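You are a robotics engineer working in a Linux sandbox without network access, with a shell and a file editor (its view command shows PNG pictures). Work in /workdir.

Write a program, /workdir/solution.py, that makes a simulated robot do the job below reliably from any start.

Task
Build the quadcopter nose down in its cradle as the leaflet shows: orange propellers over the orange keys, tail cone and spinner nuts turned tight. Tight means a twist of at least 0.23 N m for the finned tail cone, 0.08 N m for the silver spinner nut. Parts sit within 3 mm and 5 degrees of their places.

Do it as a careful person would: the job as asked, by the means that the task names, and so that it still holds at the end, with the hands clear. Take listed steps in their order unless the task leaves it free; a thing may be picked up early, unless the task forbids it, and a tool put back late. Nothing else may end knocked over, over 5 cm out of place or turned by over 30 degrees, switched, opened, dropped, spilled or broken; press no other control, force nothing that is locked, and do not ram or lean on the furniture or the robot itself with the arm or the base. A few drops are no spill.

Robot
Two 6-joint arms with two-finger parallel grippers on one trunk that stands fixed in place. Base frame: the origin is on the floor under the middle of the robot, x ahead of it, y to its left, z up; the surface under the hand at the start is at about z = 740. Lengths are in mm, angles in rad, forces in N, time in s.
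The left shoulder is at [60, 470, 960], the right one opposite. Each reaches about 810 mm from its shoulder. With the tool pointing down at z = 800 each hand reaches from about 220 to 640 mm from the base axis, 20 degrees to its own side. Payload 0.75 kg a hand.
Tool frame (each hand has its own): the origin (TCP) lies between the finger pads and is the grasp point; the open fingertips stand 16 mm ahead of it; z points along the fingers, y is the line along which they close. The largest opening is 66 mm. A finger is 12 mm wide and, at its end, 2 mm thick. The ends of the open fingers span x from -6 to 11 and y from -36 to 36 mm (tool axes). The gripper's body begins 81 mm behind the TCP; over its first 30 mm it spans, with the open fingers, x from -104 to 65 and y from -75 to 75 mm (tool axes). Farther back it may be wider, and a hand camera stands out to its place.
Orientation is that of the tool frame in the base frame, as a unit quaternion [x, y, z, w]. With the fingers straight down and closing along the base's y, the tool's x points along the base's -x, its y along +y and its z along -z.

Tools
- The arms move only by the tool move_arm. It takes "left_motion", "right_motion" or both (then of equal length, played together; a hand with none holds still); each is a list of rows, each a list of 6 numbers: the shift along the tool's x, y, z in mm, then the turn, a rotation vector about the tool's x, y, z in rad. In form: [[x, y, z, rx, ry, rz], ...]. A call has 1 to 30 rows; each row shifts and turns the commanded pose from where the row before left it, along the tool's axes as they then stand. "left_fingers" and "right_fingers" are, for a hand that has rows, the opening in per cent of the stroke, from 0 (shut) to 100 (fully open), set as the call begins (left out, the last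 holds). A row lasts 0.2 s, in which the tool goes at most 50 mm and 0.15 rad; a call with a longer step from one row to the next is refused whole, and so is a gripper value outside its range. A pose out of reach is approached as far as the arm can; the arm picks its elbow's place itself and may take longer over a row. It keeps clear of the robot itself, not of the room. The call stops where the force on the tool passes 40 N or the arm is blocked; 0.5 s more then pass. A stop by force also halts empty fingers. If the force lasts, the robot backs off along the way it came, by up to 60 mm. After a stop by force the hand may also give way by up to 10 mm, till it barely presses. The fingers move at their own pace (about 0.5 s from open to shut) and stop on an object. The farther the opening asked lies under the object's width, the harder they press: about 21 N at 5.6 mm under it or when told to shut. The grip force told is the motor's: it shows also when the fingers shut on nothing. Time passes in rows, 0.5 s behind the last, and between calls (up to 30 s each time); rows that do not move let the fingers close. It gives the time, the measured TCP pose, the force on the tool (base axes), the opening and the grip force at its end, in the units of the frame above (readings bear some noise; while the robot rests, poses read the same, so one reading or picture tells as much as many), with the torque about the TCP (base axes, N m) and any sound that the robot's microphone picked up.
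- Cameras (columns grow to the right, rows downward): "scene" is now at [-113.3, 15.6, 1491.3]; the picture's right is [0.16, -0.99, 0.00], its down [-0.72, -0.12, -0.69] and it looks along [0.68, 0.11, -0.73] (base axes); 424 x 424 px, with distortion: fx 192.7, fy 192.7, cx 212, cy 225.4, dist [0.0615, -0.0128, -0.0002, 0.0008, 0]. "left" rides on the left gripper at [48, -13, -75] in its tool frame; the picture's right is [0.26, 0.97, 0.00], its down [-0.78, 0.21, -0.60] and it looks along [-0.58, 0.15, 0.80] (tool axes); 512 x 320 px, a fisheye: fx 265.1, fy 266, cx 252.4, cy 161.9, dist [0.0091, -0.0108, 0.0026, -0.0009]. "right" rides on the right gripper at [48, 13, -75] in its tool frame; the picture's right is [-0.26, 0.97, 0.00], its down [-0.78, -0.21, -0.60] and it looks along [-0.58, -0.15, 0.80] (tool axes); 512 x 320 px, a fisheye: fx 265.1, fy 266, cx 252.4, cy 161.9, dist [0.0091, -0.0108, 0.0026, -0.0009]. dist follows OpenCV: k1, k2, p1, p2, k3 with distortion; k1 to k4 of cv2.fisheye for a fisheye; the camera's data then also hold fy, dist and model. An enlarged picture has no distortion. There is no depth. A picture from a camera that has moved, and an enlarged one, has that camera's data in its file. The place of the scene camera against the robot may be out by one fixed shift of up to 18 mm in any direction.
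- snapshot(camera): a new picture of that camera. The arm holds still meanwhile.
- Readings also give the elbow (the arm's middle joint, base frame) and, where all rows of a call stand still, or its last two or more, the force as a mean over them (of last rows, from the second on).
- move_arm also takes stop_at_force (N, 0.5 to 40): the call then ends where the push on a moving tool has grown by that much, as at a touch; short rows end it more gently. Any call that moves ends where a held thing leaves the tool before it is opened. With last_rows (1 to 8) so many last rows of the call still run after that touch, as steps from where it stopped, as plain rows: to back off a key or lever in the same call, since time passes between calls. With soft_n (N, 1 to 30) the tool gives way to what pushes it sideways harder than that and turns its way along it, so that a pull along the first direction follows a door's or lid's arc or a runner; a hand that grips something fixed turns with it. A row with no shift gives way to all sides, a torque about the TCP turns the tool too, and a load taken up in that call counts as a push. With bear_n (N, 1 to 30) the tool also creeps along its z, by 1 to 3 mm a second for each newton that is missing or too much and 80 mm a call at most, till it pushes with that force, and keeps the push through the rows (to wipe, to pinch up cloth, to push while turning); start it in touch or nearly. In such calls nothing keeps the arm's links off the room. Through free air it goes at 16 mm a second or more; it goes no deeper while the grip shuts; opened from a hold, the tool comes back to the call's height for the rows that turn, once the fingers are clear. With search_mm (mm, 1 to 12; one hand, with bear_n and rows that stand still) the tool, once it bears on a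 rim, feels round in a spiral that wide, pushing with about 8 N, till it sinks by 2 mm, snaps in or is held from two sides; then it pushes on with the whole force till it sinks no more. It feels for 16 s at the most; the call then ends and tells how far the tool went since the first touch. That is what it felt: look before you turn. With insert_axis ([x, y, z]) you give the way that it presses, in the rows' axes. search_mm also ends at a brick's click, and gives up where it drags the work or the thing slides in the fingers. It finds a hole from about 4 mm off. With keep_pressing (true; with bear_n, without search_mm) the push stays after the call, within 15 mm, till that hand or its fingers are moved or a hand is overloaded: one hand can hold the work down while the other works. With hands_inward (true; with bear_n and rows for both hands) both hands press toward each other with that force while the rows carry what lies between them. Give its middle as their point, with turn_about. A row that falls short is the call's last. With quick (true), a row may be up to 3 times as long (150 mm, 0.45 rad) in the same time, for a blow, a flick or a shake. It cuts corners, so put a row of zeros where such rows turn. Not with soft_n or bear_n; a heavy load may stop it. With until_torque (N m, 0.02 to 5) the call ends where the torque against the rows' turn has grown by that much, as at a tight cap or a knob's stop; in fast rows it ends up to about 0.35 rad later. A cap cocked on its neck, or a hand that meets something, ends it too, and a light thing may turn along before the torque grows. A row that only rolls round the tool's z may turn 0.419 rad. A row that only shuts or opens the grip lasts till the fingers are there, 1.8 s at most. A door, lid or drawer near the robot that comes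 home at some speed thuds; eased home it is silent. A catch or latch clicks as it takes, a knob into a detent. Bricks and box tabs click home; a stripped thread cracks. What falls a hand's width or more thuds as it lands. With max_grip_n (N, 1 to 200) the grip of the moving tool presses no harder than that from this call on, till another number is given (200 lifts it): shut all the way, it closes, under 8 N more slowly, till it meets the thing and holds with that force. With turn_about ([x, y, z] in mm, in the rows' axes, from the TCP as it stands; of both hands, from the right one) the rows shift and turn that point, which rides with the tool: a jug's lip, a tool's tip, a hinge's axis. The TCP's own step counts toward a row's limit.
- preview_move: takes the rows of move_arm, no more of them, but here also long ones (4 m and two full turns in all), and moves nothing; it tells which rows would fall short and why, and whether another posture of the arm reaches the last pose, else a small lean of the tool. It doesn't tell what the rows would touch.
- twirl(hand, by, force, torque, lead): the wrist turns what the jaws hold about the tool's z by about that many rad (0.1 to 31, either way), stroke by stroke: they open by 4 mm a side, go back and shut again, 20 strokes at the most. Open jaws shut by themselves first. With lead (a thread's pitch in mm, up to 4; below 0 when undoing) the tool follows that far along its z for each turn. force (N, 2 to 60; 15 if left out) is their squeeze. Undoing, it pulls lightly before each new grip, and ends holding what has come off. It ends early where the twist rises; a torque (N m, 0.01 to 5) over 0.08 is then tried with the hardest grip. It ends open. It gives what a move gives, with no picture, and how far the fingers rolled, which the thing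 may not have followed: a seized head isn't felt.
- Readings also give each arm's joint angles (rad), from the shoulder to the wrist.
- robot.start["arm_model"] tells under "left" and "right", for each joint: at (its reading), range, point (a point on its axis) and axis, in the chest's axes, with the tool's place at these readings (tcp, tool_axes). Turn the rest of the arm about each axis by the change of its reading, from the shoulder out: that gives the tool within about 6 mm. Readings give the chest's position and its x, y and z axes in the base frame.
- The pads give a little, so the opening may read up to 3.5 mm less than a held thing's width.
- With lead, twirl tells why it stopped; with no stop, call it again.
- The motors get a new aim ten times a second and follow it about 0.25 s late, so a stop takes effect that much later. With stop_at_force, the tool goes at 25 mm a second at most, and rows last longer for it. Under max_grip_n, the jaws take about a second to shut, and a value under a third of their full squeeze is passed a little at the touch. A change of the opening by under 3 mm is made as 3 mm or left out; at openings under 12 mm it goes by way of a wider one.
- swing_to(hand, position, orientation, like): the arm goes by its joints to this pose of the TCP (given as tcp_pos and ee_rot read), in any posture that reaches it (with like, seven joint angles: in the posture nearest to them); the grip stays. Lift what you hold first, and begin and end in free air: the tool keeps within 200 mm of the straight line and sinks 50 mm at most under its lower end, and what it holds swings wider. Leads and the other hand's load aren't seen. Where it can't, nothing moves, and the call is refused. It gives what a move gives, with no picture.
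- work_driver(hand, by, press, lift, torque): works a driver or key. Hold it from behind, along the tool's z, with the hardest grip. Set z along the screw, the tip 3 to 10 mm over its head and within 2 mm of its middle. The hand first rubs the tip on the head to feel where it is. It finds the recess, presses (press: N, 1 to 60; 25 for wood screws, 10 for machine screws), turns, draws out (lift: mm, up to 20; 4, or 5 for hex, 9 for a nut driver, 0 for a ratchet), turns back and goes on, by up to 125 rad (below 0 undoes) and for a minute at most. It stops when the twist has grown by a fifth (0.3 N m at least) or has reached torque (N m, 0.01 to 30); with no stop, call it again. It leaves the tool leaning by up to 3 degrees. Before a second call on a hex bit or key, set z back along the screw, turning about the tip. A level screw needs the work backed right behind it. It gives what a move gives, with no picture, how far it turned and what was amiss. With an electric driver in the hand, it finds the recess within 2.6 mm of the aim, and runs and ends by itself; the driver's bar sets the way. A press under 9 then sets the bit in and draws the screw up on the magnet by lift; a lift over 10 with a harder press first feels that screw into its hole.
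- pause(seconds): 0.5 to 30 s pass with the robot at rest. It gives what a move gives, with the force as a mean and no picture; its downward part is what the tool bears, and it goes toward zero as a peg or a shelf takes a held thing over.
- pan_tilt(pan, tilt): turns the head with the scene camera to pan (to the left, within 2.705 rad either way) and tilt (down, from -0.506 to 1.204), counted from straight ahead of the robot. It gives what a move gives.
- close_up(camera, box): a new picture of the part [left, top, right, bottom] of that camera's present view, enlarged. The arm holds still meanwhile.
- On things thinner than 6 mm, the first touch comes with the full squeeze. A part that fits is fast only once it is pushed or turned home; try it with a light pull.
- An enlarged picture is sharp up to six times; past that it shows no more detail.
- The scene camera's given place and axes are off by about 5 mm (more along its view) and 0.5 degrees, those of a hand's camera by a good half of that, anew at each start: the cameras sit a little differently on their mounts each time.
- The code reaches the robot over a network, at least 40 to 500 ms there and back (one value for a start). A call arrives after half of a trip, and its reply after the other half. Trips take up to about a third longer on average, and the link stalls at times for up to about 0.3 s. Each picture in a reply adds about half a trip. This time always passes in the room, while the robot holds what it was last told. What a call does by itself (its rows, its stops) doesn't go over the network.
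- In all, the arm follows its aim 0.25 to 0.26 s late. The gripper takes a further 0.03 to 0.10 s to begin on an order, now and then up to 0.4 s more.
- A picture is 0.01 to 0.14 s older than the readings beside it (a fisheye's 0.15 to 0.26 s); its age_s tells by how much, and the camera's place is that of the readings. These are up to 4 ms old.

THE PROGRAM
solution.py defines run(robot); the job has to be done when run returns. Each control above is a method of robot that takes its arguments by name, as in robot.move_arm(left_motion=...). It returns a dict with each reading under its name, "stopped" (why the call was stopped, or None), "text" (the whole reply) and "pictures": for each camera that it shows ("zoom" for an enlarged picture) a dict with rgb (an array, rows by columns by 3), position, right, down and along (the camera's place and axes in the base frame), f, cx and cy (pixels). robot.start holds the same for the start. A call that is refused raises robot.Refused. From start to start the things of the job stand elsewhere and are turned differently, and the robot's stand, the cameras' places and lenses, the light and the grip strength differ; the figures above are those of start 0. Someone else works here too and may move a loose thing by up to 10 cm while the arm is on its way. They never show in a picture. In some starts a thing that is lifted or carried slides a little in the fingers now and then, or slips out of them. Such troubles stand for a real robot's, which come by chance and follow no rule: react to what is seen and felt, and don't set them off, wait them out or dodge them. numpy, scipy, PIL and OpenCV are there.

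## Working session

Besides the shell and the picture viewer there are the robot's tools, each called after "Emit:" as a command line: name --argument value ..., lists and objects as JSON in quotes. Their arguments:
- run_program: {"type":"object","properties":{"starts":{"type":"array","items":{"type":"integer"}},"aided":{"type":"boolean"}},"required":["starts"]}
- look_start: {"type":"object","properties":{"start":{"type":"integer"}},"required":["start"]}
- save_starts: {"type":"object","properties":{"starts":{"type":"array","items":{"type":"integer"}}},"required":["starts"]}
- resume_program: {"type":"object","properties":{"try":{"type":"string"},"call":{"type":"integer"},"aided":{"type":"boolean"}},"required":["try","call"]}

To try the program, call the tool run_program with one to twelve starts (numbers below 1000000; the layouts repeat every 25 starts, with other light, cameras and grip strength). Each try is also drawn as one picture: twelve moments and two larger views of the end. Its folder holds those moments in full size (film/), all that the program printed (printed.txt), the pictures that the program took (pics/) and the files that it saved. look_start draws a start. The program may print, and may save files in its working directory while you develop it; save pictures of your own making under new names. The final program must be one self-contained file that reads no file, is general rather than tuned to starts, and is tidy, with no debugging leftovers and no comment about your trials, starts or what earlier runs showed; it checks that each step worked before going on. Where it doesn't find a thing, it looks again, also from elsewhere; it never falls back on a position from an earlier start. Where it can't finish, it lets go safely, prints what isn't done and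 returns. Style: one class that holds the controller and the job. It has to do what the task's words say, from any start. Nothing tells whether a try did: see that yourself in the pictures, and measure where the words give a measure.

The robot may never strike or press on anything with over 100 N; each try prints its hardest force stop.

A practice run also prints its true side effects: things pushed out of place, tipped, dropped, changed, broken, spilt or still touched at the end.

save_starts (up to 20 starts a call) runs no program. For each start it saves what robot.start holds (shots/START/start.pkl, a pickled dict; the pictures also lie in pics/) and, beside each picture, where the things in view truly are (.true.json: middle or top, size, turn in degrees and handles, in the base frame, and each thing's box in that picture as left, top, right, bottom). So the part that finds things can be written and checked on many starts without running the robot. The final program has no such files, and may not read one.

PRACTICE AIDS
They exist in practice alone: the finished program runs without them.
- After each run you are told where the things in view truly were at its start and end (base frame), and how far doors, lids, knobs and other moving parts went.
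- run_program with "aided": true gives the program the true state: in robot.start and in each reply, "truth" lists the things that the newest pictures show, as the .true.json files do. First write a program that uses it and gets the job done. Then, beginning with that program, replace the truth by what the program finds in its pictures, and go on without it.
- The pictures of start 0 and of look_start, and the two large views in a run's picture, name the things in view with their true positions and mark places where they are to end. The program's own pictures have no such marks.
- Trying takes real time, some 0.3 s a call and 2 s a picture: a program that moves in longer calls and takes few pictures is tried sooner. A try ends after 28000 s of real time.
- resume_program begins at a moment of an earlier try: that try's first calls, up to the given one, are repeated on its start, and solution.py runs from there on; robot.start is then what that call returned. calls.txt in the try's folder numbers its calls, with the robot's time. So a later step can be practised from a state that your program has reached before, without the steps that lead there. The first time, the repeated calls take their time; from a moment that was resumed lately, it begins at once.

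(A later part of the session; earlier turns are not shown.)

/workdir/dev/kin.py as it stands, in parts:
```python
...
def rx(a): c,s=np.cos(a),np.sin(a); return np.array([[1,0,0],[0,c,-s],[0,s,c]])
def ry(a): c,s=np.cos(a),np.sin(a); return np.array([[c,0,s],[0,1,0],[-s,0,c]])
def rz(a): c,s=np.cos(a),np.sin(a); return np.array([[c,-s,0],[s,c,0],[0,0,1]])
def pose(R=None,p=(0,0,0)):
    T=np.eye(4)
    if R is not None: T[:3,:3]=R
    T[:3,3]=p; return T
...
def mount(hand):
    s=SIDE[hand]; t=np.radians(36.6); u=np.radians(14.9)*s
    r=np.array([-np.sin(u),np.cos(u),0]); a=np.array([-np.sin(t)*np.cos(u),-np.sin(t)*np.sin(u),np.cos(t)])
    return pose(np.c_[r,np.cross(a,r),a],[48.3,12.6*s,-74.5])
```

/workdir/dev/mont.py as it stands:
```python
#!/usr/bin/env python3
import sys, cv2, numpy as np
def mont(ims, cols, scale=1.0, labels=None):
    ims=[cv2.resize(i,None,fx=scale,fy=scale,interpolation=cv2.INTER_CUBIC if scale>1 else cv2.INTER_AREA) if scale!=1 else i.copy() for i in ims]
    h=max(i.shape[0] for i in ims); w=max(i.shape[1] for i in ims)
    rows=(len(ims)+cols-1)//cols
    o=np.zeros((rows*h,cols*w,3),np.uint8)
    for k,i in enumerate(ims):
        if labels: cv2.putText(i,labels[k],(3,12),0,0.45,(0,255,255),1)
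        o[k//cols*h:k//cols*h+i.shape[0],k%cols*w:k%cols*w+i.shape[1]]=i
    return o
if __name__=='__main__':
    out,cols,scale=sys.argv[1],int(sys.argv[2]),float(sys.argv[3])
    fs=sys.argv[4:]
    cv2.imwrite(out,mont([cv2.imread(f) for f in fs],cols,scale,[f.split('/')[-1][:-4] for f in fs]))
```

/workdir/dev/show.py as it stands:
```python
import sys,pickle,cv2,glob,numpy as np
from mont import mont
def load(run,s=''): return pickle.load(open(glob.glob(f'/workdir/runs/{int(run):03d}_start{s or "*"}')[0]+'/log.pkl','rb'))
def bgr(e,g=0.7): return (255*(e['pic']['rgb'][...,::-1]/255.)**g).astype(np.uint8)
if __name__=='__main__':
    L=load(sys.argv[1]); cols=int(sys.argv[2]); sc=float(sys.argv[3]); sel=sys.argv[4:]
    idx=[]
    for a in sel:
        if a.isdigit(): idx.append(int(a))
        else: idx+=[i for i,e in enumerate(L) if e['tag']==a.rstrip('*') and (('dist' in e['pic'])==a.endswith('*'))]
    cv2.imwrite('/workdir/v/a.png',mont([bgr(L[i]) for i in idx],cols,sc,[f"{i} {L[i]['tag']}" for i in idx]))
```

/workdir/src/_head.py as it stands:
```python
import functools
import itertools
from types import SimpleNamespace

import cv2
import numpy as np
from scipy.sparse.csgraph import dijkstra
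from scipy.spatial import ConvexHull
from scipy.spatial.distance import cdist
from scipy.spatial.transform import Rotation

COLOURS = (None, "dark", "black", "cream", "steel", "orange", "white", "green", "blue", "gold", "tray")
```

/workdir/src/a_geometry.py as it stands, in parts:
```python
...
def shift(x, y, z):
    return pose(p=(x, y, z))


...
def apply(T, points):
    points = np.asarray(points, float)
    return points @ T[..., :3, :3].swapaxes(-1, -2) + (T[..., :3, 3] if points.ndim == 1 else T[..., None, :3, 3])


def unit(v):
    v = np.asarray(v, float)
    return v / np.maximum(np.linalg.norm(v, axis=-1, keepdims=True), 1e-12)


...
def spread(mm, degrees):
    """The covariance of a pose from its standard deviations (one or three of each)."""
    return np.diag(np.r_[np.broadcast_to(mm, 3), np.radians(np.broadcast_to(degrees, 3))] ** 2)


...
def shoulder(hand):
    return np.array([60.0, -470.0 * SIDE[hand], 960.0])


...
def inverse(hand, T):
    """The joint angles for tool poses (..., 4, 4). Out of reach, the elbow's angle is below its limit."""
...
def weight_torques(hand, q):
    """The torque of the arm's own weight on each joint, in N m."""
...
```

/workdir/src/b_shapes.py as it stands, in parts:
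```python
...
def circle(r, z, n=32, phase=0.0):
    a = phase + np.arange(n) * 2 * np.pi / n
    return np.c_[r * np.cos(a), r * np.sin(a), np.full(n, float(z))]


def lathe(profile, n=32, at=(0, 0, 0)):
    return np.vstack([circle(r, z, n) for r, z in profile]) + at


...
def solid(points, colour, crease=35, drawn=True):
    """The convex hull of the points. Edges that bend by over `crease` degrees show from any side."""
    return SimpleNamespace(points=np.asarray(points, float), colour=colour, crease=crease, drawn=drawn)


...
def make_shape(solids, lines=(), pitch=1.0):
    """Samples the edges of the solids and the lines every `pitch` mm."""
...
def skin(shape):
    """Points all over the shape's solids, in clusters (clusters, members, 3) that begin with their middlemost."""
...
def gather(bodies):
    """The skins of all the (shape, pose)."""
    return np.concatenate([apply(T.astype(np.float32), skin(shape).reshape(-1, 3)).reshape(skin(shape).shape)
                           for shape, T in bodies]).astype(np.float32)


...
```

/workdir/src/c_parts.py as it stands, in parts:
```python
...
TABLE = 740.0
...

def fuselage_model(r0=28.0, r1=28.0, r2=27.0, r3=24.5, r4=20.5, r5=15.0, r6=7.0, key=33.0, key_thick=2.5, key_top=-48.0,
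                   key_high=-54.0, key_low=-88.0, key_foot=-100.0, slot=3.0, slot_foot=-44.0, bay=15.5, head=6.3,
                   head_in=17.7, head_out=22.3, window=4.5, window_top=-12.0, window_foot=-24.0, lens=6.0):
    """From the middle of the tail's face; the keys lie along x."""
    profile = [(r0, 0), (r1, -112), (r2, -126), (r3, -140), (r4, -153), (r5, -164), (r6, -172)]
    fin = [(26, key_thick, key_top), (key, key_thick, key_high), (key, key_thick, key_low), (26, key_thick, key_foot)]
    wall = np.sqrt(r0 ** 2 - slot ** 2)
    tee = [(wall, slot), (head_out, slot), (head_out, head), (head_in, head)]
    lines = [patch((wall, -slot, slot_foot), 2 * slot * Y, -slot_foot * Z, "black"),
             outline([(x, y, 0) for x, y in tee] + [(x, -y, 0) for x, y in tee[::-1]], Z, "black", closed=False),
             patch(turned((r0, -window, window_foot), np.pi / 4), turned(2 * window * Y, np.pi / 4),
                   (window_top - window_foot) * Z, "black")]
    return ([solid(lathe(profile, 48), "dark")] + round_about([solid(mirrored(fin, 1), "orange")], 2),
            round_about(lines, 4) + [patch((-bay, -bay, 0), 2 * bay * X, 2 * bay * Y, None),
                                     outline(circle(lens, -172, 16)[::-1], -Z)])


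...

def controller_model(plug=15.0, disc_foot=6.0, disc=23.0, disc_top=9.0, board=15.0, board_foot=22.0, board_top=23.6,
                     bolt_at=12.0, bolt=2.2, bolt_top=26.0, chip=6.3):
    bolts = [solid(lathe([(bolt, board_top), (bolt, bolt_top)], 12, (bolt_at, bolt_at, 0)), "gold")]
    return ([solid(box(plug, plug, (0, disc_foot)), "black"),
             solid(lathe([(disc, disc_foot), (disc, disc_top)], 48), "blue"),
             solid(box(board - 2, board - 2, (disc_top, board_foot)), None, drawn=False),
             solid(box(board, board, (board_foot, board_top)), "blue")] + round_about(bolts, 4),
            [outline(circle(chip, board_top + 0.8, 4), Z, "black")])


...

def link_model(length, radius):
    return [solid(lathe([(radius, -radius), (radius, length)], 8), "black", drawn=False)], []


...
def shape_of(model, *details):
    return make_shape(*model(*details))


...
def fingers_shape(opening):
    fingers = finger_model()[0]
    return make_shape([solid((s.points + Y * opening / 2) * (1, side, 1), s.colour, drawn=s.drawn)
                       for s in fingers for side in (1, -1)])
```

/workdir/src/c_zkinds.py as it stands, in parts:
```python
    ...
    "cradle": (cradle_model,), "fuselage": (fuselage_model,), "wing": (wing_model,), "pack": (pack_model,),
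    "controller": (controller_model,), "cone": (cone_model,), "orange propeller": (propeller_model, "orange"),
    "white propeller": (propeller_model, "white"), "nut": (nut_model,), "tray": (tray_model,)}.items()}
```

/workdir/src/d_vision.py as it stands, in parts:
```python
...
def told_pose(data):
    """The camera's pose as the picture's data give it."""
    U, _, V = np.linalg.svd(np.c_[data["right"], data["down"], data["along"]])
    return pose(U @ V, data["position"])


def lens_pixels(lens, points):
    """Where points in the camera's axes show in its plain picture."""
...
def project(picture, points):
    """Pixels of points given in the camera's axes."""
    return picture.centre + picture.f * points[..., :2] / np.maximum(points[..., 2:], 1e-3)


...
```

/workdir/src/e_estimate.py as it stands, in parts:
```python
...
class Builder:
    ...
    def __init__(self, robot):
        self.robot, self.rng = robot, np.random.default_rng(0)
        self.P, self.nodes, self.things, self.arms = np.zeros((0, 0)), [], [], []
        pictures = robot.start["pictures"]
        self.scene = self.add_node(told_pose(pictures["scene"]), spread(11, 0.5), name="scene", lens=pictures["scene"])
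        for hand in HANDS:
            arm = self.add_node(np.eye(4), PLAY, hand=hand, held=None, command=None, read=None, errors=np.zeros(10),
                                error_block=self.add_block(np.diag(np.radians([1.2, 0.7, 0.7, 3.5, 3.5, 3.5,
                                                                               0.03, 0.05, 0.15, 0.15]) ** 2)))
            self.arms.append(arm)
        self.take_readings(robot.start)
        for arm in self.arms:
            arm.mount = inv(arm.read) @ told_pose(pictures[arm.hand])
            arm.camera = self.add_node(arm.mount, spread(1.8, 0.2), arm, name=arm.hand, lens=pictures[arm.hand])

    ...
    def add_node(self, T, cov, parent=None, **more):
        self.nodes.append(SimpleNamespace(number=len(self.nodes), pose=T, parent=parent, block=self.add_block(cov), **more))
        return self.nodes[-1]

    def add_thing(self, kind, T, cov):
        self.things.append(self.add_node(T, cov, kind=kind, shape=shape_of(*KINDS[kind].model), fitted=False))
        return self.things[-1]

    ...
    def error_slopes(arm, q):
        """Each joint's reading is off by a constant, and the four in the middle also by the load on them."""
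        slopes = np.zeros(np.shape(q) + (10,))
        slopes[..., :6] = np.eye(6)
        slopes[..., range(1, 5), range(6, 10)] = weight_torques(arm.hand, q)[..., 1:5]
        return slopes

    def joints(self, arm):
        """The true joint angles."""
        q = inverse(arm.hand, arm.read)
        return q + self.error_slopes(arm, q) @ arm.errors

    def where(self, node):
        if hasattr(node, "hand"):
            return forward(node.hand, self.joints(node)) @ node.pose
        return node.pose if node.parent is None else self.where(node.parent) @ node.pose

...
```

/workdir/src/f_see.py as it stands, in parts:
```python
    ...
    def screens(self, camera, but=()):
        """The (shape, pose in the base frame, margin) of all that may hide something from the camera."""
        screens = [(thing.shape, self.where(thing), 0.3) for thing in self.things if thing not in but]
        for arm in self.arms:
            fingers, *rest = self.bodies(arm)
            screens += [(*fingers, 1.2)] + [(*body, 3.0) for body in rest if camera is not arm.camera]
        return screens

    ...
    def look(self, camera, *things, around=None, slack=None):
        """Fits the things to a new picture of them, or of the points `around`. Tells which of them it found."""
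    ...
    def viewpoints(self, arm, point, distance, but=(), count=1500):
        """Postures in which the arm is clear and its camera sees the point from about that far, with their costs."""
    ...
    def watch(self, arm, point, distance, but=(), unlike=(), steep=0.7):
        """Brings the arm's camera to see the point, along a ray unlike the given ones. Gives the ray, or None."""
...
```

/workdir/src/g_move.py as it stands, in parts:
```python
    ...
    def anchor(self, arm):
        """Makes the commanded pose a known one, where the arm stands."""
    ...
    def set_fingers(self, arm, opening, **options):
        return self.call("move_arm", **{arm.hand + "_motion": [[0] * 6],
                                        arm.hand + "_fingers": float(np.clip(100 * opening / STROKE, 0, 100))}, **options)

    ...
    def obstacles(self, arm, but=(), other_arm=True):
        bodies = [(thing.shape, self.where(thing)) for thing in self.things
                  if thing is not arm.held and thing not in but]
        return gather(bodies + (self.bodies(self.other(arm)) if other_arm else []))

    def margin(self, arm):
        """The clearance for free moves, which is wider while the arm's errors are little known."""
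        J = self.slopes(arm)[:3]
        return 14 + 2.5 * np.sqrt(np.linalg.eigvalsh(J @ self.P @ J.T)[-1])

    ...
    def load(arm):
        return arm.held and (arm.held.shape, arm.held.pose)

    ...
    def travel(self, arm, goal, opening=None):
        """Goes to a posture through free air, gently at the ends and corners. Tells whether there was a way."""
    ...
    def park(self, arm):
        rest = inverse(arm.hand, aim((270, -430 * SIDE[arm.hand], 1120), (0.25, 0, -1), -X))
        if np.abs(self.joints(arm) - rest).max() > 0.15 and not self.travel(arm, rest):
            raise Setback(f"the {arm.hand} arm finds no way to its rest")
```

```bash
cd /workdir; cat > dev/core.py <<'E'
import glob as _g, os as _o
def _build():
    return ''.join(open(f).read()+('' if f.split('/')[-1][0] in 'efghijk' else '\n\n') for f in ['/workdir/src/_head.py']+sorted(_g.glob('/workdir/src/[a-z]_*.py')))
_s=_build()
if not _o.path.exists('/workdir/dev/built.py') or open('/workdir/dev/built.py').read()!=_s:
    open(f'/workdir/dev/built.{_o.getpid()}','w').write(_s); _o.replace(f'/workdir/dev/built.{_o.getpid()}','/workdir/dev/built.py')
exec(compile(_s,'/workdir/dev/built.py','exec'),globals())
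E
cat > dev/harness.py <<'E'
from core import *
import pickle,os,time,sys,traceback,copy
np.set_printoptions(precision=2,suppress=True,linewidth=200)
def truth_kind(n):
    for k in ('fuselage','wing holder','parts holder','wing','pack','controller','cone','orange propeller','white propeller','nut'):
        if k in n: return k
def truth_pose(t,kind):
    sh=shape_of(*KINDS[kind].model); R=rz(np.radians(t['yaw']))
    if kind=='fuselage' and t['tilt']>170: R=R@rx(np.pi)
    if kind=='wing': R=R@(ry(np.radians(t['tilt'])) if t['tilt']<30 else rx(np.radians(t['tilt'])))
    return pose(R,np.array(t['centre'])-R@sh.middle)
def draw(pic,fit,expected=None,shape=None,label=''):
    im=(255*(pic.rgb[...,::-1]/255.)**0.7).astype(np.uint8)
    if fit is not None:
        for (u,v),k in zip(project(pic,apply(fit.pose,fit.edges.points))+.5,fit.fits): im[max(int(v),0):int(v)+2,max(int(u),0):int(u)+2]=(0,255,0) if k>0.35 else (0,0,255)
    cv2.putText(im,label,(3,28),0,0.55,(0,255,255),1); return im
class Dev(Builder):
    verbose=1
    def __init__(s,robot):
        s.log=[]; s.moves=[]; s.n=0; s.calls=0; s.tag=''; s.now=0; os.makedirs('fits',exist_ok=True); super().__init__(robot)
    def say(s,*a): print(f'[{s.now:.0f}s cpu{time.process_time():.0f} c{s.calls}]',*a,flush=True)
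    def call(s,name,**k):
        r=super().call(name,**k); s.calls+=1; s.now=r['time']; s.last=r; return r
    def follow(s,arm,path,*a,**k):
        q0=inverse(arm.hand,arm.read); path=np.array(path); prev=path[-2] if len(path)>1 else s.joints(arm)
        want=path[-1]-s.error_slopes(arm,path[-1])@arm.errors
        r=super().follow(arm,path,*a,**k)
        s.moves.append(dict(hand=arm.hand,q0=q0,want=want,last=path[-1]-prev,cmd=inverse(arm.hand,arm.command),q=inverse(arm.hand,arm.read),held=arm.held and arm.held.kind,tag=s.tag,rows=len(path)))
        return r
    def enlarge(s,camera,points,**k):
        p=super().enlarge(camera,points,**k)
        if p is not None:
            s.calls+=1
            if getattr(s,'keep',0): s.log.append(dict(tag=s.tag,cam=camera.name,pic=dict(rgb=p.rgb,f=p.f,cx=p.centre[0]+.5,cy=p.centre[1]+.5,position=p.told[:3,3],right=p.told[:3,0],down=p.told[:3,1],along=p.told[:3,2]),
                C=s.where(camera),things=[(t.kind,s.where(t)) for t in s.things],arms={a.hand:(s.joints(a),a.opening,s.where(a)) for a in s.arms}))
        return p
    def seen(s,pic,camera,thing,expected,fit):
        s.n+=1; d=gap(expected,fit.pose); mv=apply(fit.pose,thing.shape.middle)-apply(expected,thing.shape.middle)
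        lab=f'{s.n} {camera.name} {thing.kind} q{fit.quality:.2f} n{fit.count} d{np.hypot(*mv[:2]):.1f}/{mv[2]:.1f} r{np.degrees(np.linalg.norm(d[3:])):.1f}'
        cv2.imwrite(f'fits/{s.n}.jpg',draw(pic,fit,label=lab))
        if s.verbose: s.say('  fit',lab)
    def from_truth(s,truth,kinds=None):
        for t in truth:
            k=truth_kind(t['name'])
            if k in KINDS and (kinds is None or k in kinds): s.add_thing(k,truth_pose(t,k),spread(1.5,3))
    def named(s,kind): return [t for t in s.things if t.kind==kind]
    def dump(s): pickle.dump(s.log,open('log.pkl','wb')); pickle.dump(s.moves,open('moves.pkl','wb'))
    def checkpoint(s,name):
        d={k:v for k,v in vars(s).items() if k not in('robot','log','moves','last')}; shapes=[(t,t.shape) for t in s.things]
        for t in s.things: t.shape=None
        pickle.dump(d,open(f'ck_{name}.pkl','wb'))
        for t,sh in shapes: t.shape=sh
        s.say('CHECKPOINT',name,'time',s.now)
    @classmethod
    def resume(cls,robot,path):
        s=cls.__new__(cls); vars(s).update(pickle.load(open(path,'rb'))); s.robot=robot; s.log=[]; s.moves=[]; os.makedirs('fits',exist_ok=True)
        for t in s.things: t.shape=shape_of(*KINDS[t.kind].model)
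        return s
def guarded(f):
    def run(robot):
        box=[]
        try: f(robot,box)
        except Exception: print(traceback.format_exc()[-1500:])
        finally:
            if box: box[0].dump()
    return run
E
cat > dev/fits.py <<'E'
import sys,glob,cv2
from mont import mont
d=glob.glob(f'/workdir/runs/{int(sys.argv[1].split(":")[0]):03d}_start{(sys.argv[1].split(":")+["*"])[1]}')[0]
ix=[]
for a in sys.argv[4:]:
    p=list(map(int,a.split('-'))); ix+=range(p[0],p[-1]+1)
cv2.imwrite('/workdir/v/a.png',mont([cv2.resize(cv2.imread(f'{d}/fits/{i}.jpg'),(512,512)) for i in ix],int(sys.argv[2]),float(sys.argv[3])))
E
cat > solution.py <<'E'
import sys; sys.path.insert(0,'/workdir/dev')
from harness import *
@guarded
def run(robot,box):
    b=Dev(robot); box.append(b); L,R=b.arms
    for a in b.arms: b.anchor(a); b.park(a)
    truth=robot.snapshot(camera='scene')['truth']; b.calls+=1
    b.from_truth(truth); b.say([t.kind for t in b.things])
    cr=b.add_thing('cradle',pose(rz(np.pi/2),(445,148,TABLE)),spread((15,15,0.2),(0.03,0.03,10)))
    b.things.append(b.add_node(shift(750,170,740),spread(1,1),kind='leaflet',shape=make_shape([solid(box_((-40,40),200,(0,270)),'white')])))
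    b.keep=1; b.tag='cal'
    b.look(b.scene,cr)
    for a in b.arms:
        rays=[]
        for k in range(6):
            ray=b.watch(a,apply(cr.pose,(0,0,60)),260,[cr],rays[-3:])
            if ray is None: b.say('no view'); continue
            rays.append(ray); b.look(a.camera,cr)
            b.say(a.hand,ray,np.degrees(a.errors[:6]),gap(a.mount,a.camera.pose)[:3],'margin',b.margin(a).round(1))
        b.park(a)
    b.say('cradle',cr.pose[:3,3]); b.things.pop(); b.checkpoint('cal')
box_=box
E
cd dev; python3 - <<'E'
from harness import *
import time
for k in KINDS:
    t=time.time(); sh=shape_of(*KINDS[k].model); t1=time.time(); print(k,len(sh.points),skin(sh).shape,round(t1-t,2),round(time.time()-t1,2))
for sh in (fingers_shape(66),shape_of(palm_model,1),shape_of(link_model,290,38)):
    t=time.time(); print(skin(sh).shape,sh.radius,time.time()-t)
import kin
print(kin.mount('right')[:3,:3], rz(1.83)@rx(-0.64))
print(weight_torques('left',np.array([[.9,.25,1.45,0,1.46,.9],[.5,.8,.6,.3,1,0]])))
E
```

```text
cradle 6788 (367, 30, 3) 0.02 0.03
fuselage 10522 (304, 30, 3) 0.01 0.04
wing 3570 (116, 30, 3) 0.01 0.02
pack 1524 (80, 30, 3) 0.0 0.0
controller 1004 (46, 30, 3) 0.0 0.02
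cone 4396 (163, 30, 3) 0.01 0.02
orange propeller 546 (16, 30, 3) 0.0 0.01
white propeller 546 (16, 30, 3) 0.0 0.01
nut 960 (8, 30, 3) 0.0 0.01
tray 2144 (546, 30, 3) 0.0 0.02
(191, 30, 3) 82.94727240844028 0.007570505142211914
(522, 30, 3) 108.5437255197624 0.01659870147705078
(844, 30, 3) 168.34488409215172 0.01778435707092285
[[-0.26 -0.78 -0.58]
 [ 0.97 -0.21 -0.15]
 [ 0.   -0.6   0.8 ]] [[-0.26 -0.78 -0.58]
 [ 0.97 -0.21 -0.15]
 [ 0.   -0.6   0.8 ]]
[[ 0.    6.47  3.71  0.05  0.03 -0.  ]
 [ 0.    9.48  4.14 -0.15  0.46  0.02]]
```

Emit:
run_program --starts '[0]' --aided true

```text
start 0: the program ran to its end; ended at 69 s after 32 calls; force stops 0; side effects: none; picture: runs/010_start0/film.png
truly, at the start (base frame, mm): keyed fuselage middle [483.0, -61.0, 832.0], turned -90.0 degrees; green slim pack middle [548.0, 71.0, 770.0], turned 57.0 degrees; round controller middle [372.0, 56.0, 753.0], turned -172.0 degrees; motor wing middle [306.0, 296.0, 775.0], turned -82.0 degrees; orange propeller middle [353.0, -62.0, 761.0], turned -70.0 degrees; motor wing middle [594.0, 470.0, 777.0], turned 45.0 degrees; white propeller middle [354.0, -169.0, 761.0], turned -70.0 degrees; motor wing middle [513.0, 271.0, 775.0], turned -178.0 degrees; orange propeller middle [403.0, -62.0, 761.0], turned -70.0 degrees; motor wing middle [542.0, 173.0, 775.0], turned 101.0 degrees; white propeller middle [404.0, -169.0, 761.0], turned -70.0 degrees; finned tail cone middle [676.0, -133.0, 775.0], turned -110.0 degrees; silver spinner nut middle [599.0, -335.0, 749.0], turned -121.0 degrees; silver spinner nut middle [319.0, 125.0, 749.0], turned -112.0 degrees; silver spinner nut middle [400.0, -314.0, 749.0], turned 31.0 degrees; silver spinner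 nut middle [413.0, -254.0, 755.0], turned -63.0 degrees
truly, at the end (base frame, mm): keyed fuselage middle [483.0, -61.0, 832.0], turned -90.0 degrees; green slim pack middle [548.0, 71.0, 770.0], turned 57.0 degrees; round controller middle [372.0, 56.0, 753.0], turned -172.0 degrees; motor wing middle [306.0, 296.0, 775.0], turned -82.0 degrees; orange propeller middle [353.0, -62.0, 761.0], turned -70.0 degrees; motor wing middle [594.0, 470.0, 777.0], turned 45.0 degrees; white propeller middle [354.0, -169.0, 761.0], turned -70.0 degrees; motor wing middle [513.0, 271.0, 775.0], turned -178.0 degrees; orange propeller middle [403.0, -62.0, 761.0], turned -70.0 degrees; motor wing middle [542.0, 173.0, 775.0], turned 101.0 degrees; white propeller middle [404.0, -169.0, 761.0], turned -70.0 degrees; finned tail cone middle [676.0, -133.0, 775.0], turned -110.0 degrees; silver spinner nut middle [599.0, -335.0, 749.0], turned -121.0 degrees; silver spinner nut middle [319.0, 125.0, 749.0], turned -112.0 degrees; silver spinner nut middle [400.0, -314.0, 749.0], turned 31.0 degrees; silver spinner nut middle [413.0, -254.0, 755.0], turned -63.0 degrees
[7s cpu0 c5] ['fuselage', 'pack', 'controller', 'wing', 'orange propeller', 'wing', 'white propeller', 'wing', 'orange propeller', 'wing', 'white propeller', 'cone', 'nut', 'nut', 'nut', 'nut']
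[7s cpu1 c6]   fit 1 scene cradle q0.89 n400 d0.6/4.3 r0.6
[12s cpu1 c8]   fit 2 left cradle q0.85 n400 d21.2/-8.1 r2.8
[12s cpu1 c8] left [ 0.58 -0.41 -0.7 ] [ 0.58 -0.41 -0.47 -0.22 -0.88 -1.52] [ 0.14  0.6  -0.14] margin 27.1
[15s cpu1 c10]   fit 3 left cradle q0.85 n400 d7.7/3.5 r1.5
[15s cpu1 c10] left [-0.39 -0.46 -0.8 ] [ 0.43 -0.07 -0.36 -1.12 -1.47 -0.77] [-0.94  1.87 -2.56] margin 25.4
[21s cpu1 c12]   fit 4 left cradle q0.82 n400 d2.3/-3.0 r0.4
[21s cpu1 c12] left [ 0.69  0.45 -0.56] [ 0.39 -0.22  0.05 -1.23 -1.78 -0.89] [-0.88  3.84 -1.65] margin 24.1
[27s cpu1 c14]   fit 5 left cradle q0.75 n400 d0.5/1.4 r0.2
[27s cpu1 c14] left [ 0.14 -0.97 -0.19] [ 0.29 -0.16  0.04 -1.23 -1.83 -1.01] [-0.72  4.27 -1.85] margin 21.9
[31s cpu2 c16]   fit 6 left cradle q0.82 n400 d0.8/-0.1 r0.3
[31s cpu2 c16] left [ 0.59 -0.5  -0.63] [ 0.26 -0.06  0.06 -1.23 -1.81 -1.04] [-0.8   4.74 -1.78] margin 21.7
[35s cpu2 c18]   fit 7 left cradle q0.84 n400 d0.1/-0.6 r0.1
[35s cpu2 c18] left [-0.41 -0.52 -0.75] [ 0.26 -0.09  0.06 -1.23 -1.81 -1.04] [-0.62  4.81 -1.75] margin 24.2
[44s cpu2 c21]   fit 8 right cradle q0.79 n400 d22.5/-2.2 r6.5
[44s cpu2 c21] right [ 0.51  0.47 -0.72] [-0.82 -0.36 -0.06  3.13 -3.31  1.94] [-0.48 -0.04 -0.41] margin 19.1
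[48s cpu2 c23]   fit 9 right cradle q0.78 n400 d3.2/0.3 r0.5
[48s cpu2 c23] right [ 0.    0.85 -0.53] [-0.8  -0.4  -0.02  3.27 -3.68  1.85] [-1.25  0.44 -0.78] margin 18.3
[53s cpu2 c25]   fit 10 right cradle q0.70 n400 d0.1/0.5 r0.3
[53s cpu2 c25] right [ 0.97  0.22 -0.07] [-0.81 -0.36  0.05  3.31 -3.73  1.72] [-1.23  0.94 -1.02] margin 15.8
[56s cpu2 c27]   fit 11 right cradle q0.69 n390 d0.7/-0.6 r0.2
[56s cpu3 c27] right [ 0.74  0.67 -0.03] [-0.81 -0.34 -0.26  3.3  -3.68  1.64] [-1.5   1.28 -0.74] margin 15.8
[60s cpu3 c29]   fit 12 right cradle q0.80 n400 d0.8/-0.9 r0.2
[60s cpu3 c29] right [ 0.73  0.22 -0.64] [-0.84 -0.41 -0.25  3.29 -3.67  1.6 ] [-1.29  1.37 -0.79] margin 15.5
[64s cpu3 c31]   fit 13 right cradle q0.79 n400 d0.4/0.1 r0.2
[64s cpu3 c31] right [ 0.11  0.8  -0.59] [-0.84 -0.47 -0.21  3.28 -3.71  1.62] [-1.22  1.21 -0.64] margin 15.6
[68s cpu3 c32] cradle [449.65 153.23 739.89]
[68s cpu3 c32] CHECKPOINT cal time 68.5
```

```bash
cd /workdir; sed -i 's/spread(1.8, 0.2), arm/spread(2.5, 0.25), arm/' src/e_estimate.py
cat > solution.py <<'E'
import sys; sys.path.insert(0,'/workdir/dev')
from harness import *
box_=box
@guarded
def run(robot,box):
    b=Dev.resume(robot,'/workdir/runs/010_start0/ck_cal.pkl'); box.append(b); L,R=b.arms; b.verbose=0
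    b.things.append(b.add_node(shift(750,170,740),spread(1,1),kind='leaflet',shape=make_shape([solid(box_((-40,40),200,(0,270)),'white')])))
    def near(kind,xy): return min(b.named(kind),key=lambda t:np.linalg.norm(t.pose[:2,3]-xy))
    for a,jobs in ((L,[('wing',(306,296),8,190),('controller',(0,0),6,140),('nut',(319,125),5,130),('pack',(0,0),5,160),('cradle',(0,0),3,220)]),
                   (R,[('fuselage',(0,0),8,260),('cone',(0,0),6,180),('orange propeller',(353,-62),6,150),('white propeller',(354,-169),5,150)])):
        for w in (66,50,33,20):
            b.set_fingers(a,w); b.tag='fingers'; b.enlarge(a.camera,apply(b.where(a),box_((-5,10),w/2+12,(-25,18))))
        for kind,xy,n,d in jobs:
            t=near(kind,xy); rays=[]; b.tag=kind
            for k in range(n):
                ray=b.watch(a,apply(t.pose,t.shape.middle),d,[t],rays[-4:],steep=(0.95,0.15,0.5)[k%3])
                if ray is None: b.say('no view',kind); continue
                rays.append(ray)
                if kind=='cradle': b.look(a.camera,t)
                else: b.enlarge(a.camera,apply(t.pose,(t.shape.corners-t.shape.middle)*1.2+t.shape.middle))
        b.park(a)
    b.tag='scene'
    for x in (340,600):
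        for y in (450,200,-50,-300): b.enlarge(b.scene,box_((x-130,x+130),(y-130,y+130),(740,800)))
    b.tag='leaflet'; b.enlarge(b.scene,box_((700,800),(-50,400),(740,1020)))
    b.say(np.degrees(L.errors),np.degrees(R.errors))
E
```

```text
(no output)
```

Emit:
resume_program --try "010_start0" --call 32 --aided true

```text
start 0: the program ran to its end; ended at 83 s after 14 calls; force stops 1, the hardest at 40 N; side effects: none; picture: runs/011_start0/film.png
truly, at the start (base frame, mm): keyed fuselage middle [483.0, -61.0, 832.0], turned -90.0 degrees; green slim pack middle [548.0, 71.0, 770.0], turned 57.0 degrees; round controller middle [372.0, 56.0, 753.0], turned -172.0 degrees; motor wing middle [306.0, 296.0, 775.0], turned -82.0 degrees; orange propeller middle [353.0, -62.0, 761.0], turned -70.0 degrees; motor wing middle [594.0, 470.0, 777.0], turned 45.0 degrees; white propeller middle [354.0, -169.0, 761.0], turned -70.0 degrees; motor wing middle [513.0, 271.0, 775.0], turned -178.0 degrees; orange propeller middle [403.0, -62.0, 761.0], turned -70.0 degrees; motor wing middle [542.0, 173.0, 775.0], turned 101.0 degrees; white propeller middle [404.0, -169.0, 761.0], turned -70.0 degrees; finned tail cone middle [676.0, -133.0, 775.0], turned -110.0 degrees; silver spinner nut middle [599.0, -335.0, 749.0], turned -121.0 degrees; silver spinner nut middle [319.0, 125.0, 749.0], turned -112.0 degrees; silver spinner nut middle [400.0, -314.0, 749.0], turned 31.0 degrees; silver spinner nut middle [413.0, -254.0, 755.0], turned -63.0 degrees
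truly, at the end (base frame, mm): keyed fuselage middle [483.0, -61.0, 832.0], turned -90.0 degrees; green slim pack middle [548.0, 71.0, 770.0], turned 57.0 degrees; round controller middle [372.0, 56.0, 753.0], turned -172.0 degrees; motor wing middle [350.0, 303.0, 752.0], turned -84.0 degrees; orange propeller middle [353.0, -62.0, 761.0], turned -70.0 degrees; motor wing middle [594.0, 470.0, 777.0], turned 45.0 degrees; white propeller middle [354.0, -169.0, 761.0], turned -70.0 degrees; motor wing middle [513.0, 271.0, 775.0], turned -178.0 degrees; orange propeller middle [403.0, -62.0, 761.0], turned -70.0 degrees; motor wing middle [542.0, 173.0, 775.0], turned 101.0 degrees; white propeller middle [404.0, -169.0, 761.0], turned -70.0 degrees; finned tail cone middle [676.0, -133.0, 775.0], turned -110.0 degrees; silver spinner nut middle [599.0, -335.0, 749.0], turned -121.0 degrees; silver spinner nut middle [319.0, 125.0, 749.0], turned -112.0 degrees; silver spinner nut middle [400.0, -314.0, 749.0], turned 31.0 degrees; silver spinner nut middle [413.0, -254.0, 755.0], turned -63.0 degrees
Traceback (most recent call last):
  File "/workdir/dev/harness.py", line 62, in run
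    try: f(robot,box)
         ~^^^^^^^^^^^
  File "solution.py", line 16, in run
    ray=b.watch(a,apply(t.pose,t.shape.middle),d,[t],rays[-4:],steep=(0.95,0.15,0.5)[k%3])
  File "/workdir/dev/built.py", line 942, in watch
    if self.travel(arm, q[i], STROKE):
       ~~~~~~~~~~~^^^^^^^^^^^^^^^^^^^
  File "/workdir/dev/built.py", line 1073, in travel
    self.follow(arm, path, opening)
    ~~~~~~~~~~~^^^^^^^^^^^^^^^^^^^^
  File "/workdir/dev/harness.py", line 27, in follow
    r=super().follow(arm,path,*a,**k)
  File "/workdir/dev/built.py", line 978, in follow
    raise Setback(f"the {arm.hand} arm was stopped: {reply['stopped']}")
RuntimeError: the left arm was stopped: stopped in row 11 (left hand): the force on the tool passed its limit at 40 N (the readings are from after the stop); the commanded pose is now the measured one
```

```bash
cd /workdir; tail -8 runs/011_start0/calls.txt | cut -c1-300; ls runs/011_start0/film; cd dev; python3 - <<'E'
from harness import *
from show import load
L=load(11)
for e in L[3:]: print(e['tag'],e['arms']['left'][0],e['arms']['left'][2][:3,3],e['arms']['left'][2][:3,2])
E
```

```text
39 73.0 s move_arm
40 73.1 s close_up
41 76.2 s move_arm
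42 76.3 s close_up
43 78.8 s move_arm
44 78.9 s close_up
45 81.8 s move_arm
46 82.6 s swing_to
00_0s.png
01_7s.png
02_15s.png
03_27s.png
04_35s.png
05_40s.png
06_48s.png
07_53s.png
08_60s.png
09_76s.png
10_82s.png
11_83s.png
fingers [ 0.23 -0.62  1.94 -0.06  1.58  0.24] [ 268.8   432.12 1119.26] [ 0.25  0.   -0.97]
wing [0.64 0.2  2.01 0.01 1.21 0.22] [304.6  285.78 871.85] [-0.22  0.15 -0.96]
wing [ 1.17  0.39  2.16 -0.52  1.24  1.12] [238.65 290.27 820.75] [ 0.24  0.65 -0.73]
```

View /workdir/runs/011_start0/film.png

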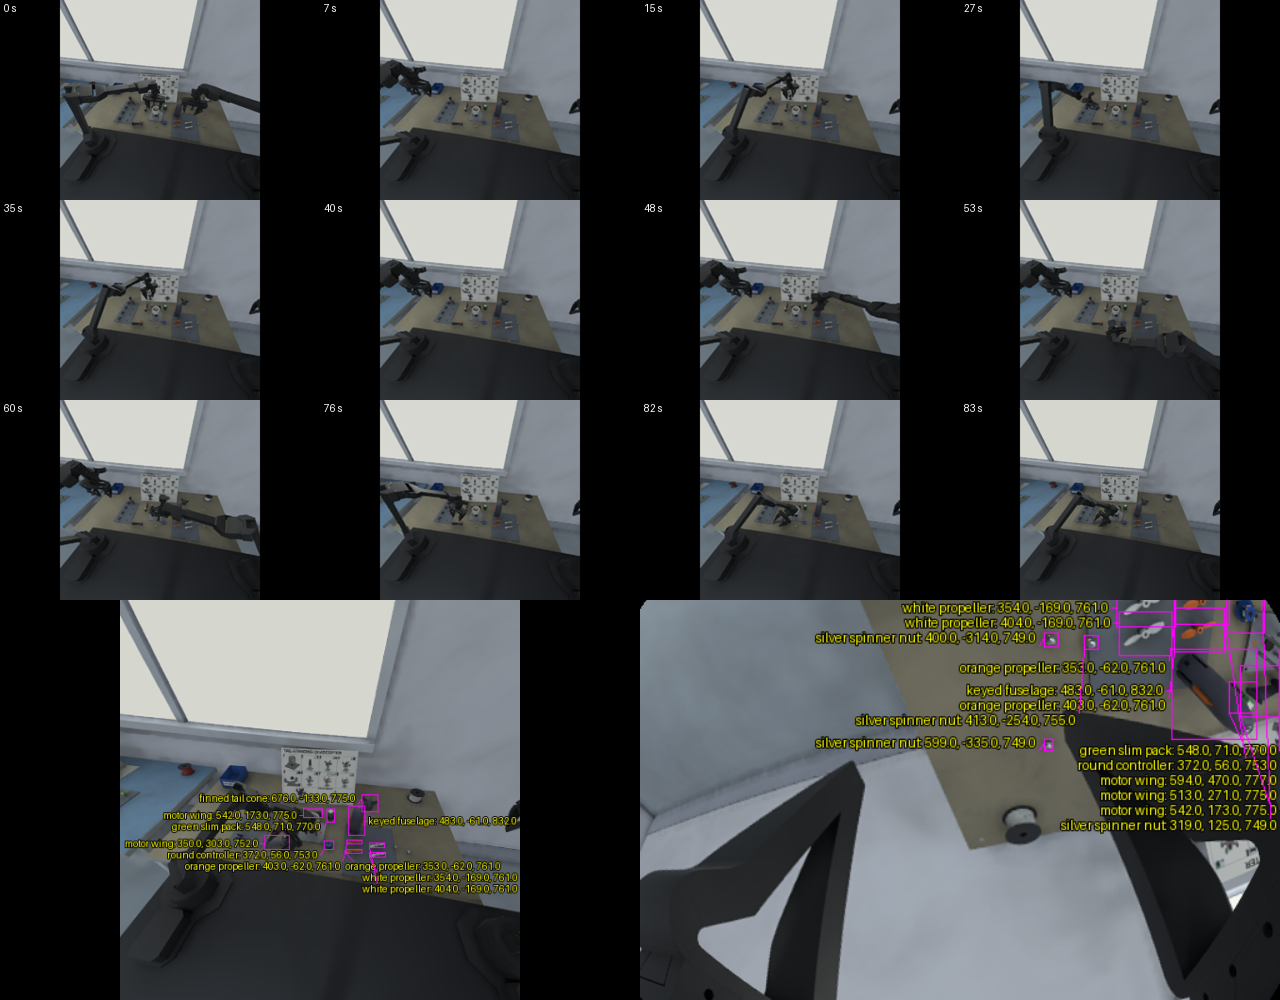

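```bash
cd /workdir/dev; python3 - <<'E'
from harness import *
from show import load,bgr,mont
L=load(5); ims=[]
for i in (16,29,30):
    e=L[i]; p=e['pic']; im=bgr(e,0.5); C=told_pose(p); print(C[:3,3],C[:3,2])
    im=cv2.resize(im,None,fx=1.4,fy=1.4)
    for (x,z),c in (((150,833),(0,0,255)),((200,833),(0,255,0)),((200,740),(255,0,0))):
        P=np.array([(x,y,z) for y in range(-700,701,20)],float)
        for u,v in lens_pixels(p,apply(inv(C),P))*1.4: cv2.circle(im,(int(u),int(v)),1,c,-1)
    ims.append(im)
cv2.imwrite('../v/a.png',mont(ims,3,0.85))
E
```

```text
[-113.3   15.6 1491.3] [ 0.68  0.11 -0.73]
[359.1 136.7 968.3] [ 0.57  0.16 -0.81]
[359.1 136.2 941.2] [ 0.57  0.16 -0.81]
```

View /workdir/v/a.png

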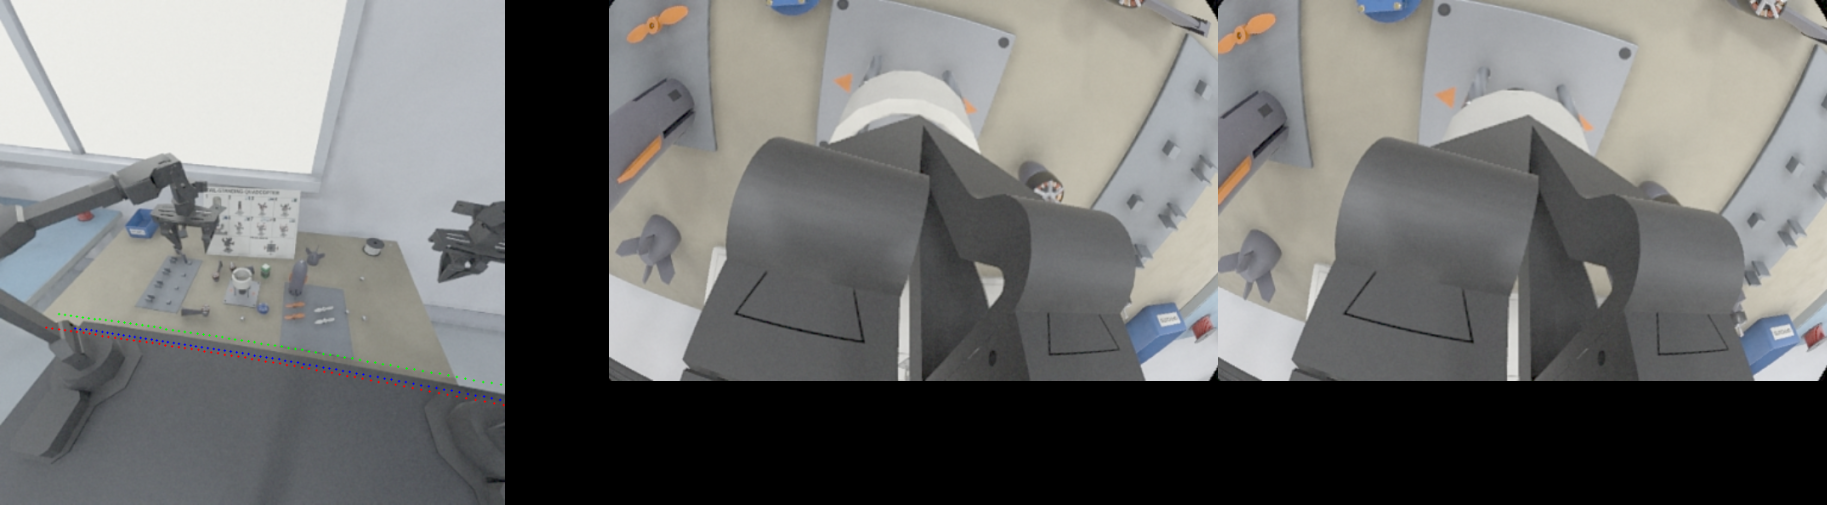

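```bash
cd /workdir; python3 - <<'E'
s=open('src/c_parts.py').read()
s=s.replace('''def link_model(''','''def stand_model():
    """The robot's own deck, with the feet of its arms."""
    feet = [lathe([(105, 834), (75, 930)], 8, (*shoulder(hand)[:2], 0)) for hand in HANDS]
    return [solid(block, "black", drawn=False)
            for block in (box((20, 195), 620, (830, 835)), box((193, 195), 620, (TABLE, 835)), *feet)], []


def link_model(''')
open('src/c_parts.py','w').write(s)
s=open('src/g_move.py').read()
s=s.replace('''        return gather(bodies + (self''','''        return gather(bodies + [(shape_of(stand_model), np.eye(4))] + (self''')
open('src/g_move.py','w').write(s)
s=open('src/f_see.py').read()
s=s.replace('''if thing not in but]
        for arm''','''if thing not in but]
        screens.append((shape_of(stand_model), np.eye(4), 3.0))
        for arm''')
open('src/f_see.py','w').write(s)
s=open('solution.py').read()
s=s.replace('''    def near(''','''    b.tag='stand'
    for ray,p in (((-1,0,-0.25),(195,150,800)),((-0.3,-1,-0.6),(195,100,830))):
        q,rays,c=b.viewpoints(L,np.array(p)+(12.,0,12),300); b.travel(L,q[np.argmax(rays@unit(ray)-0.1*c)]); b.enlarge(L.camera,box_((100,300),(0,250),(740,850)))
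    def near(''')
open('solution.py','w').write(s)
E
```

```text
(no output)
```

Emit:
resume_program --try "010_start0" --call 32 --aided true

```text
start 0: the program ran to its end; ended at 342 s after 141 calls; force stops 0; side effects: none; picture: runs/012_start0/film.png
truly, at the start (base frame, mm): keyed fuselage middle [483.0, -61.0, 832.0], turned -90.0 degrees; green slim pack middle [548.0, 71.0, 770.0], turned 57.0 degrees; round controller middle [372.0, 56.0, 753.0], turned -172.0 degrees; motor wing middle [306.0, 296.0, 775.0], turned -82.0 degrees; orange propeller middle [353.0, -62.0, 761.0], turned -70.0 degrees; motor wing middle [594.0, 470.0, 777.0], turned 45.0 degrees; white propeller middle [354.0, -169.0, 761.0], turned -70.0 degrees; motor wing middle [513.0, 271.0, 775.0], turned -178.0 degrees; orange propeller middle [403.0, -62.0, 761.0], turned -70.0 degrees; motor wing middle [542.0, 173.0, 775.0], turned 101.0 degrees; white propeller middle [404.0, -169.0, 761.0], turned -70.0 degrees; finned tail cone middle [676.0, -133.0, 775.0], turned -110.0 degrees; silver spinner nut middle [599.0, -335.0, 749.0], turned -121.0 degrees; silver spinner nut middle [319.0, 125.0, 749.0], turned -112.0 degrees; silver spinner nut middle [400.0, -314.0, 749.0], turned 31.0 degrees; silver spinner nut middle [413.0, -254.0, 755.0], turned -63.0 degrees
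truly, at the end (base frame, mm): keyed fuselage middle [483.0, -61.0, 832.0], turned -90.0 degrees; green slim pack middle [548.0, 71.0, 770.0], turned 57.0 degrees; round controller middle [372.0, 56.0, 753.0], turned -172.0 degrees; motor wing middle [306.0, 296.0, 775.0], turned -82.0 degrees; orange propeller middle [353.0, -62.0, 761.0], turned -70.0 degrees; motor wing middle [594.0, 470.0, 777.0], turned 45.0 degrees; white propeller middle [354.0, -169.0, 761.0], turned -70.0 degrees; motor wing middle [513.0, 271.0, 775.0], turned -178.0 degrees; orange propeller middle [403.0, -62.0, 761.0], turned -70.0 degrees; motor wing middle [542.0, 173.0, 775.0], turned 101.0 degrees; white propeller middle [404.0, -169.0, 761.0], turned -70.0 degrees; finned tail cone middle [676.0, -133.0, 775.0], turned -110.0 degrees; silver spinner nut middle [599.0, -335.0, 749.0], turned -121.0 degrees; silver spinner nut middle [319.0, 125.0, 749.0], turned -112.0 degrees; silver spinner nut middle [400.0, -314.0, 749.0], turned 31.0 degrees; silver spinner nut middle [413.0, -254.0, 755.0], turned -63.0 degrees
[341s cpu6 c173] [-0.11 -0.04  0.06 -1.22 -1.78 -0.84 -0.   -0.02  0.01 -0.08] [-0.82 -0.48 -0.15  3.27 -3.71  1.56  0.02  0.03 -0.05 -0.  ]
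```

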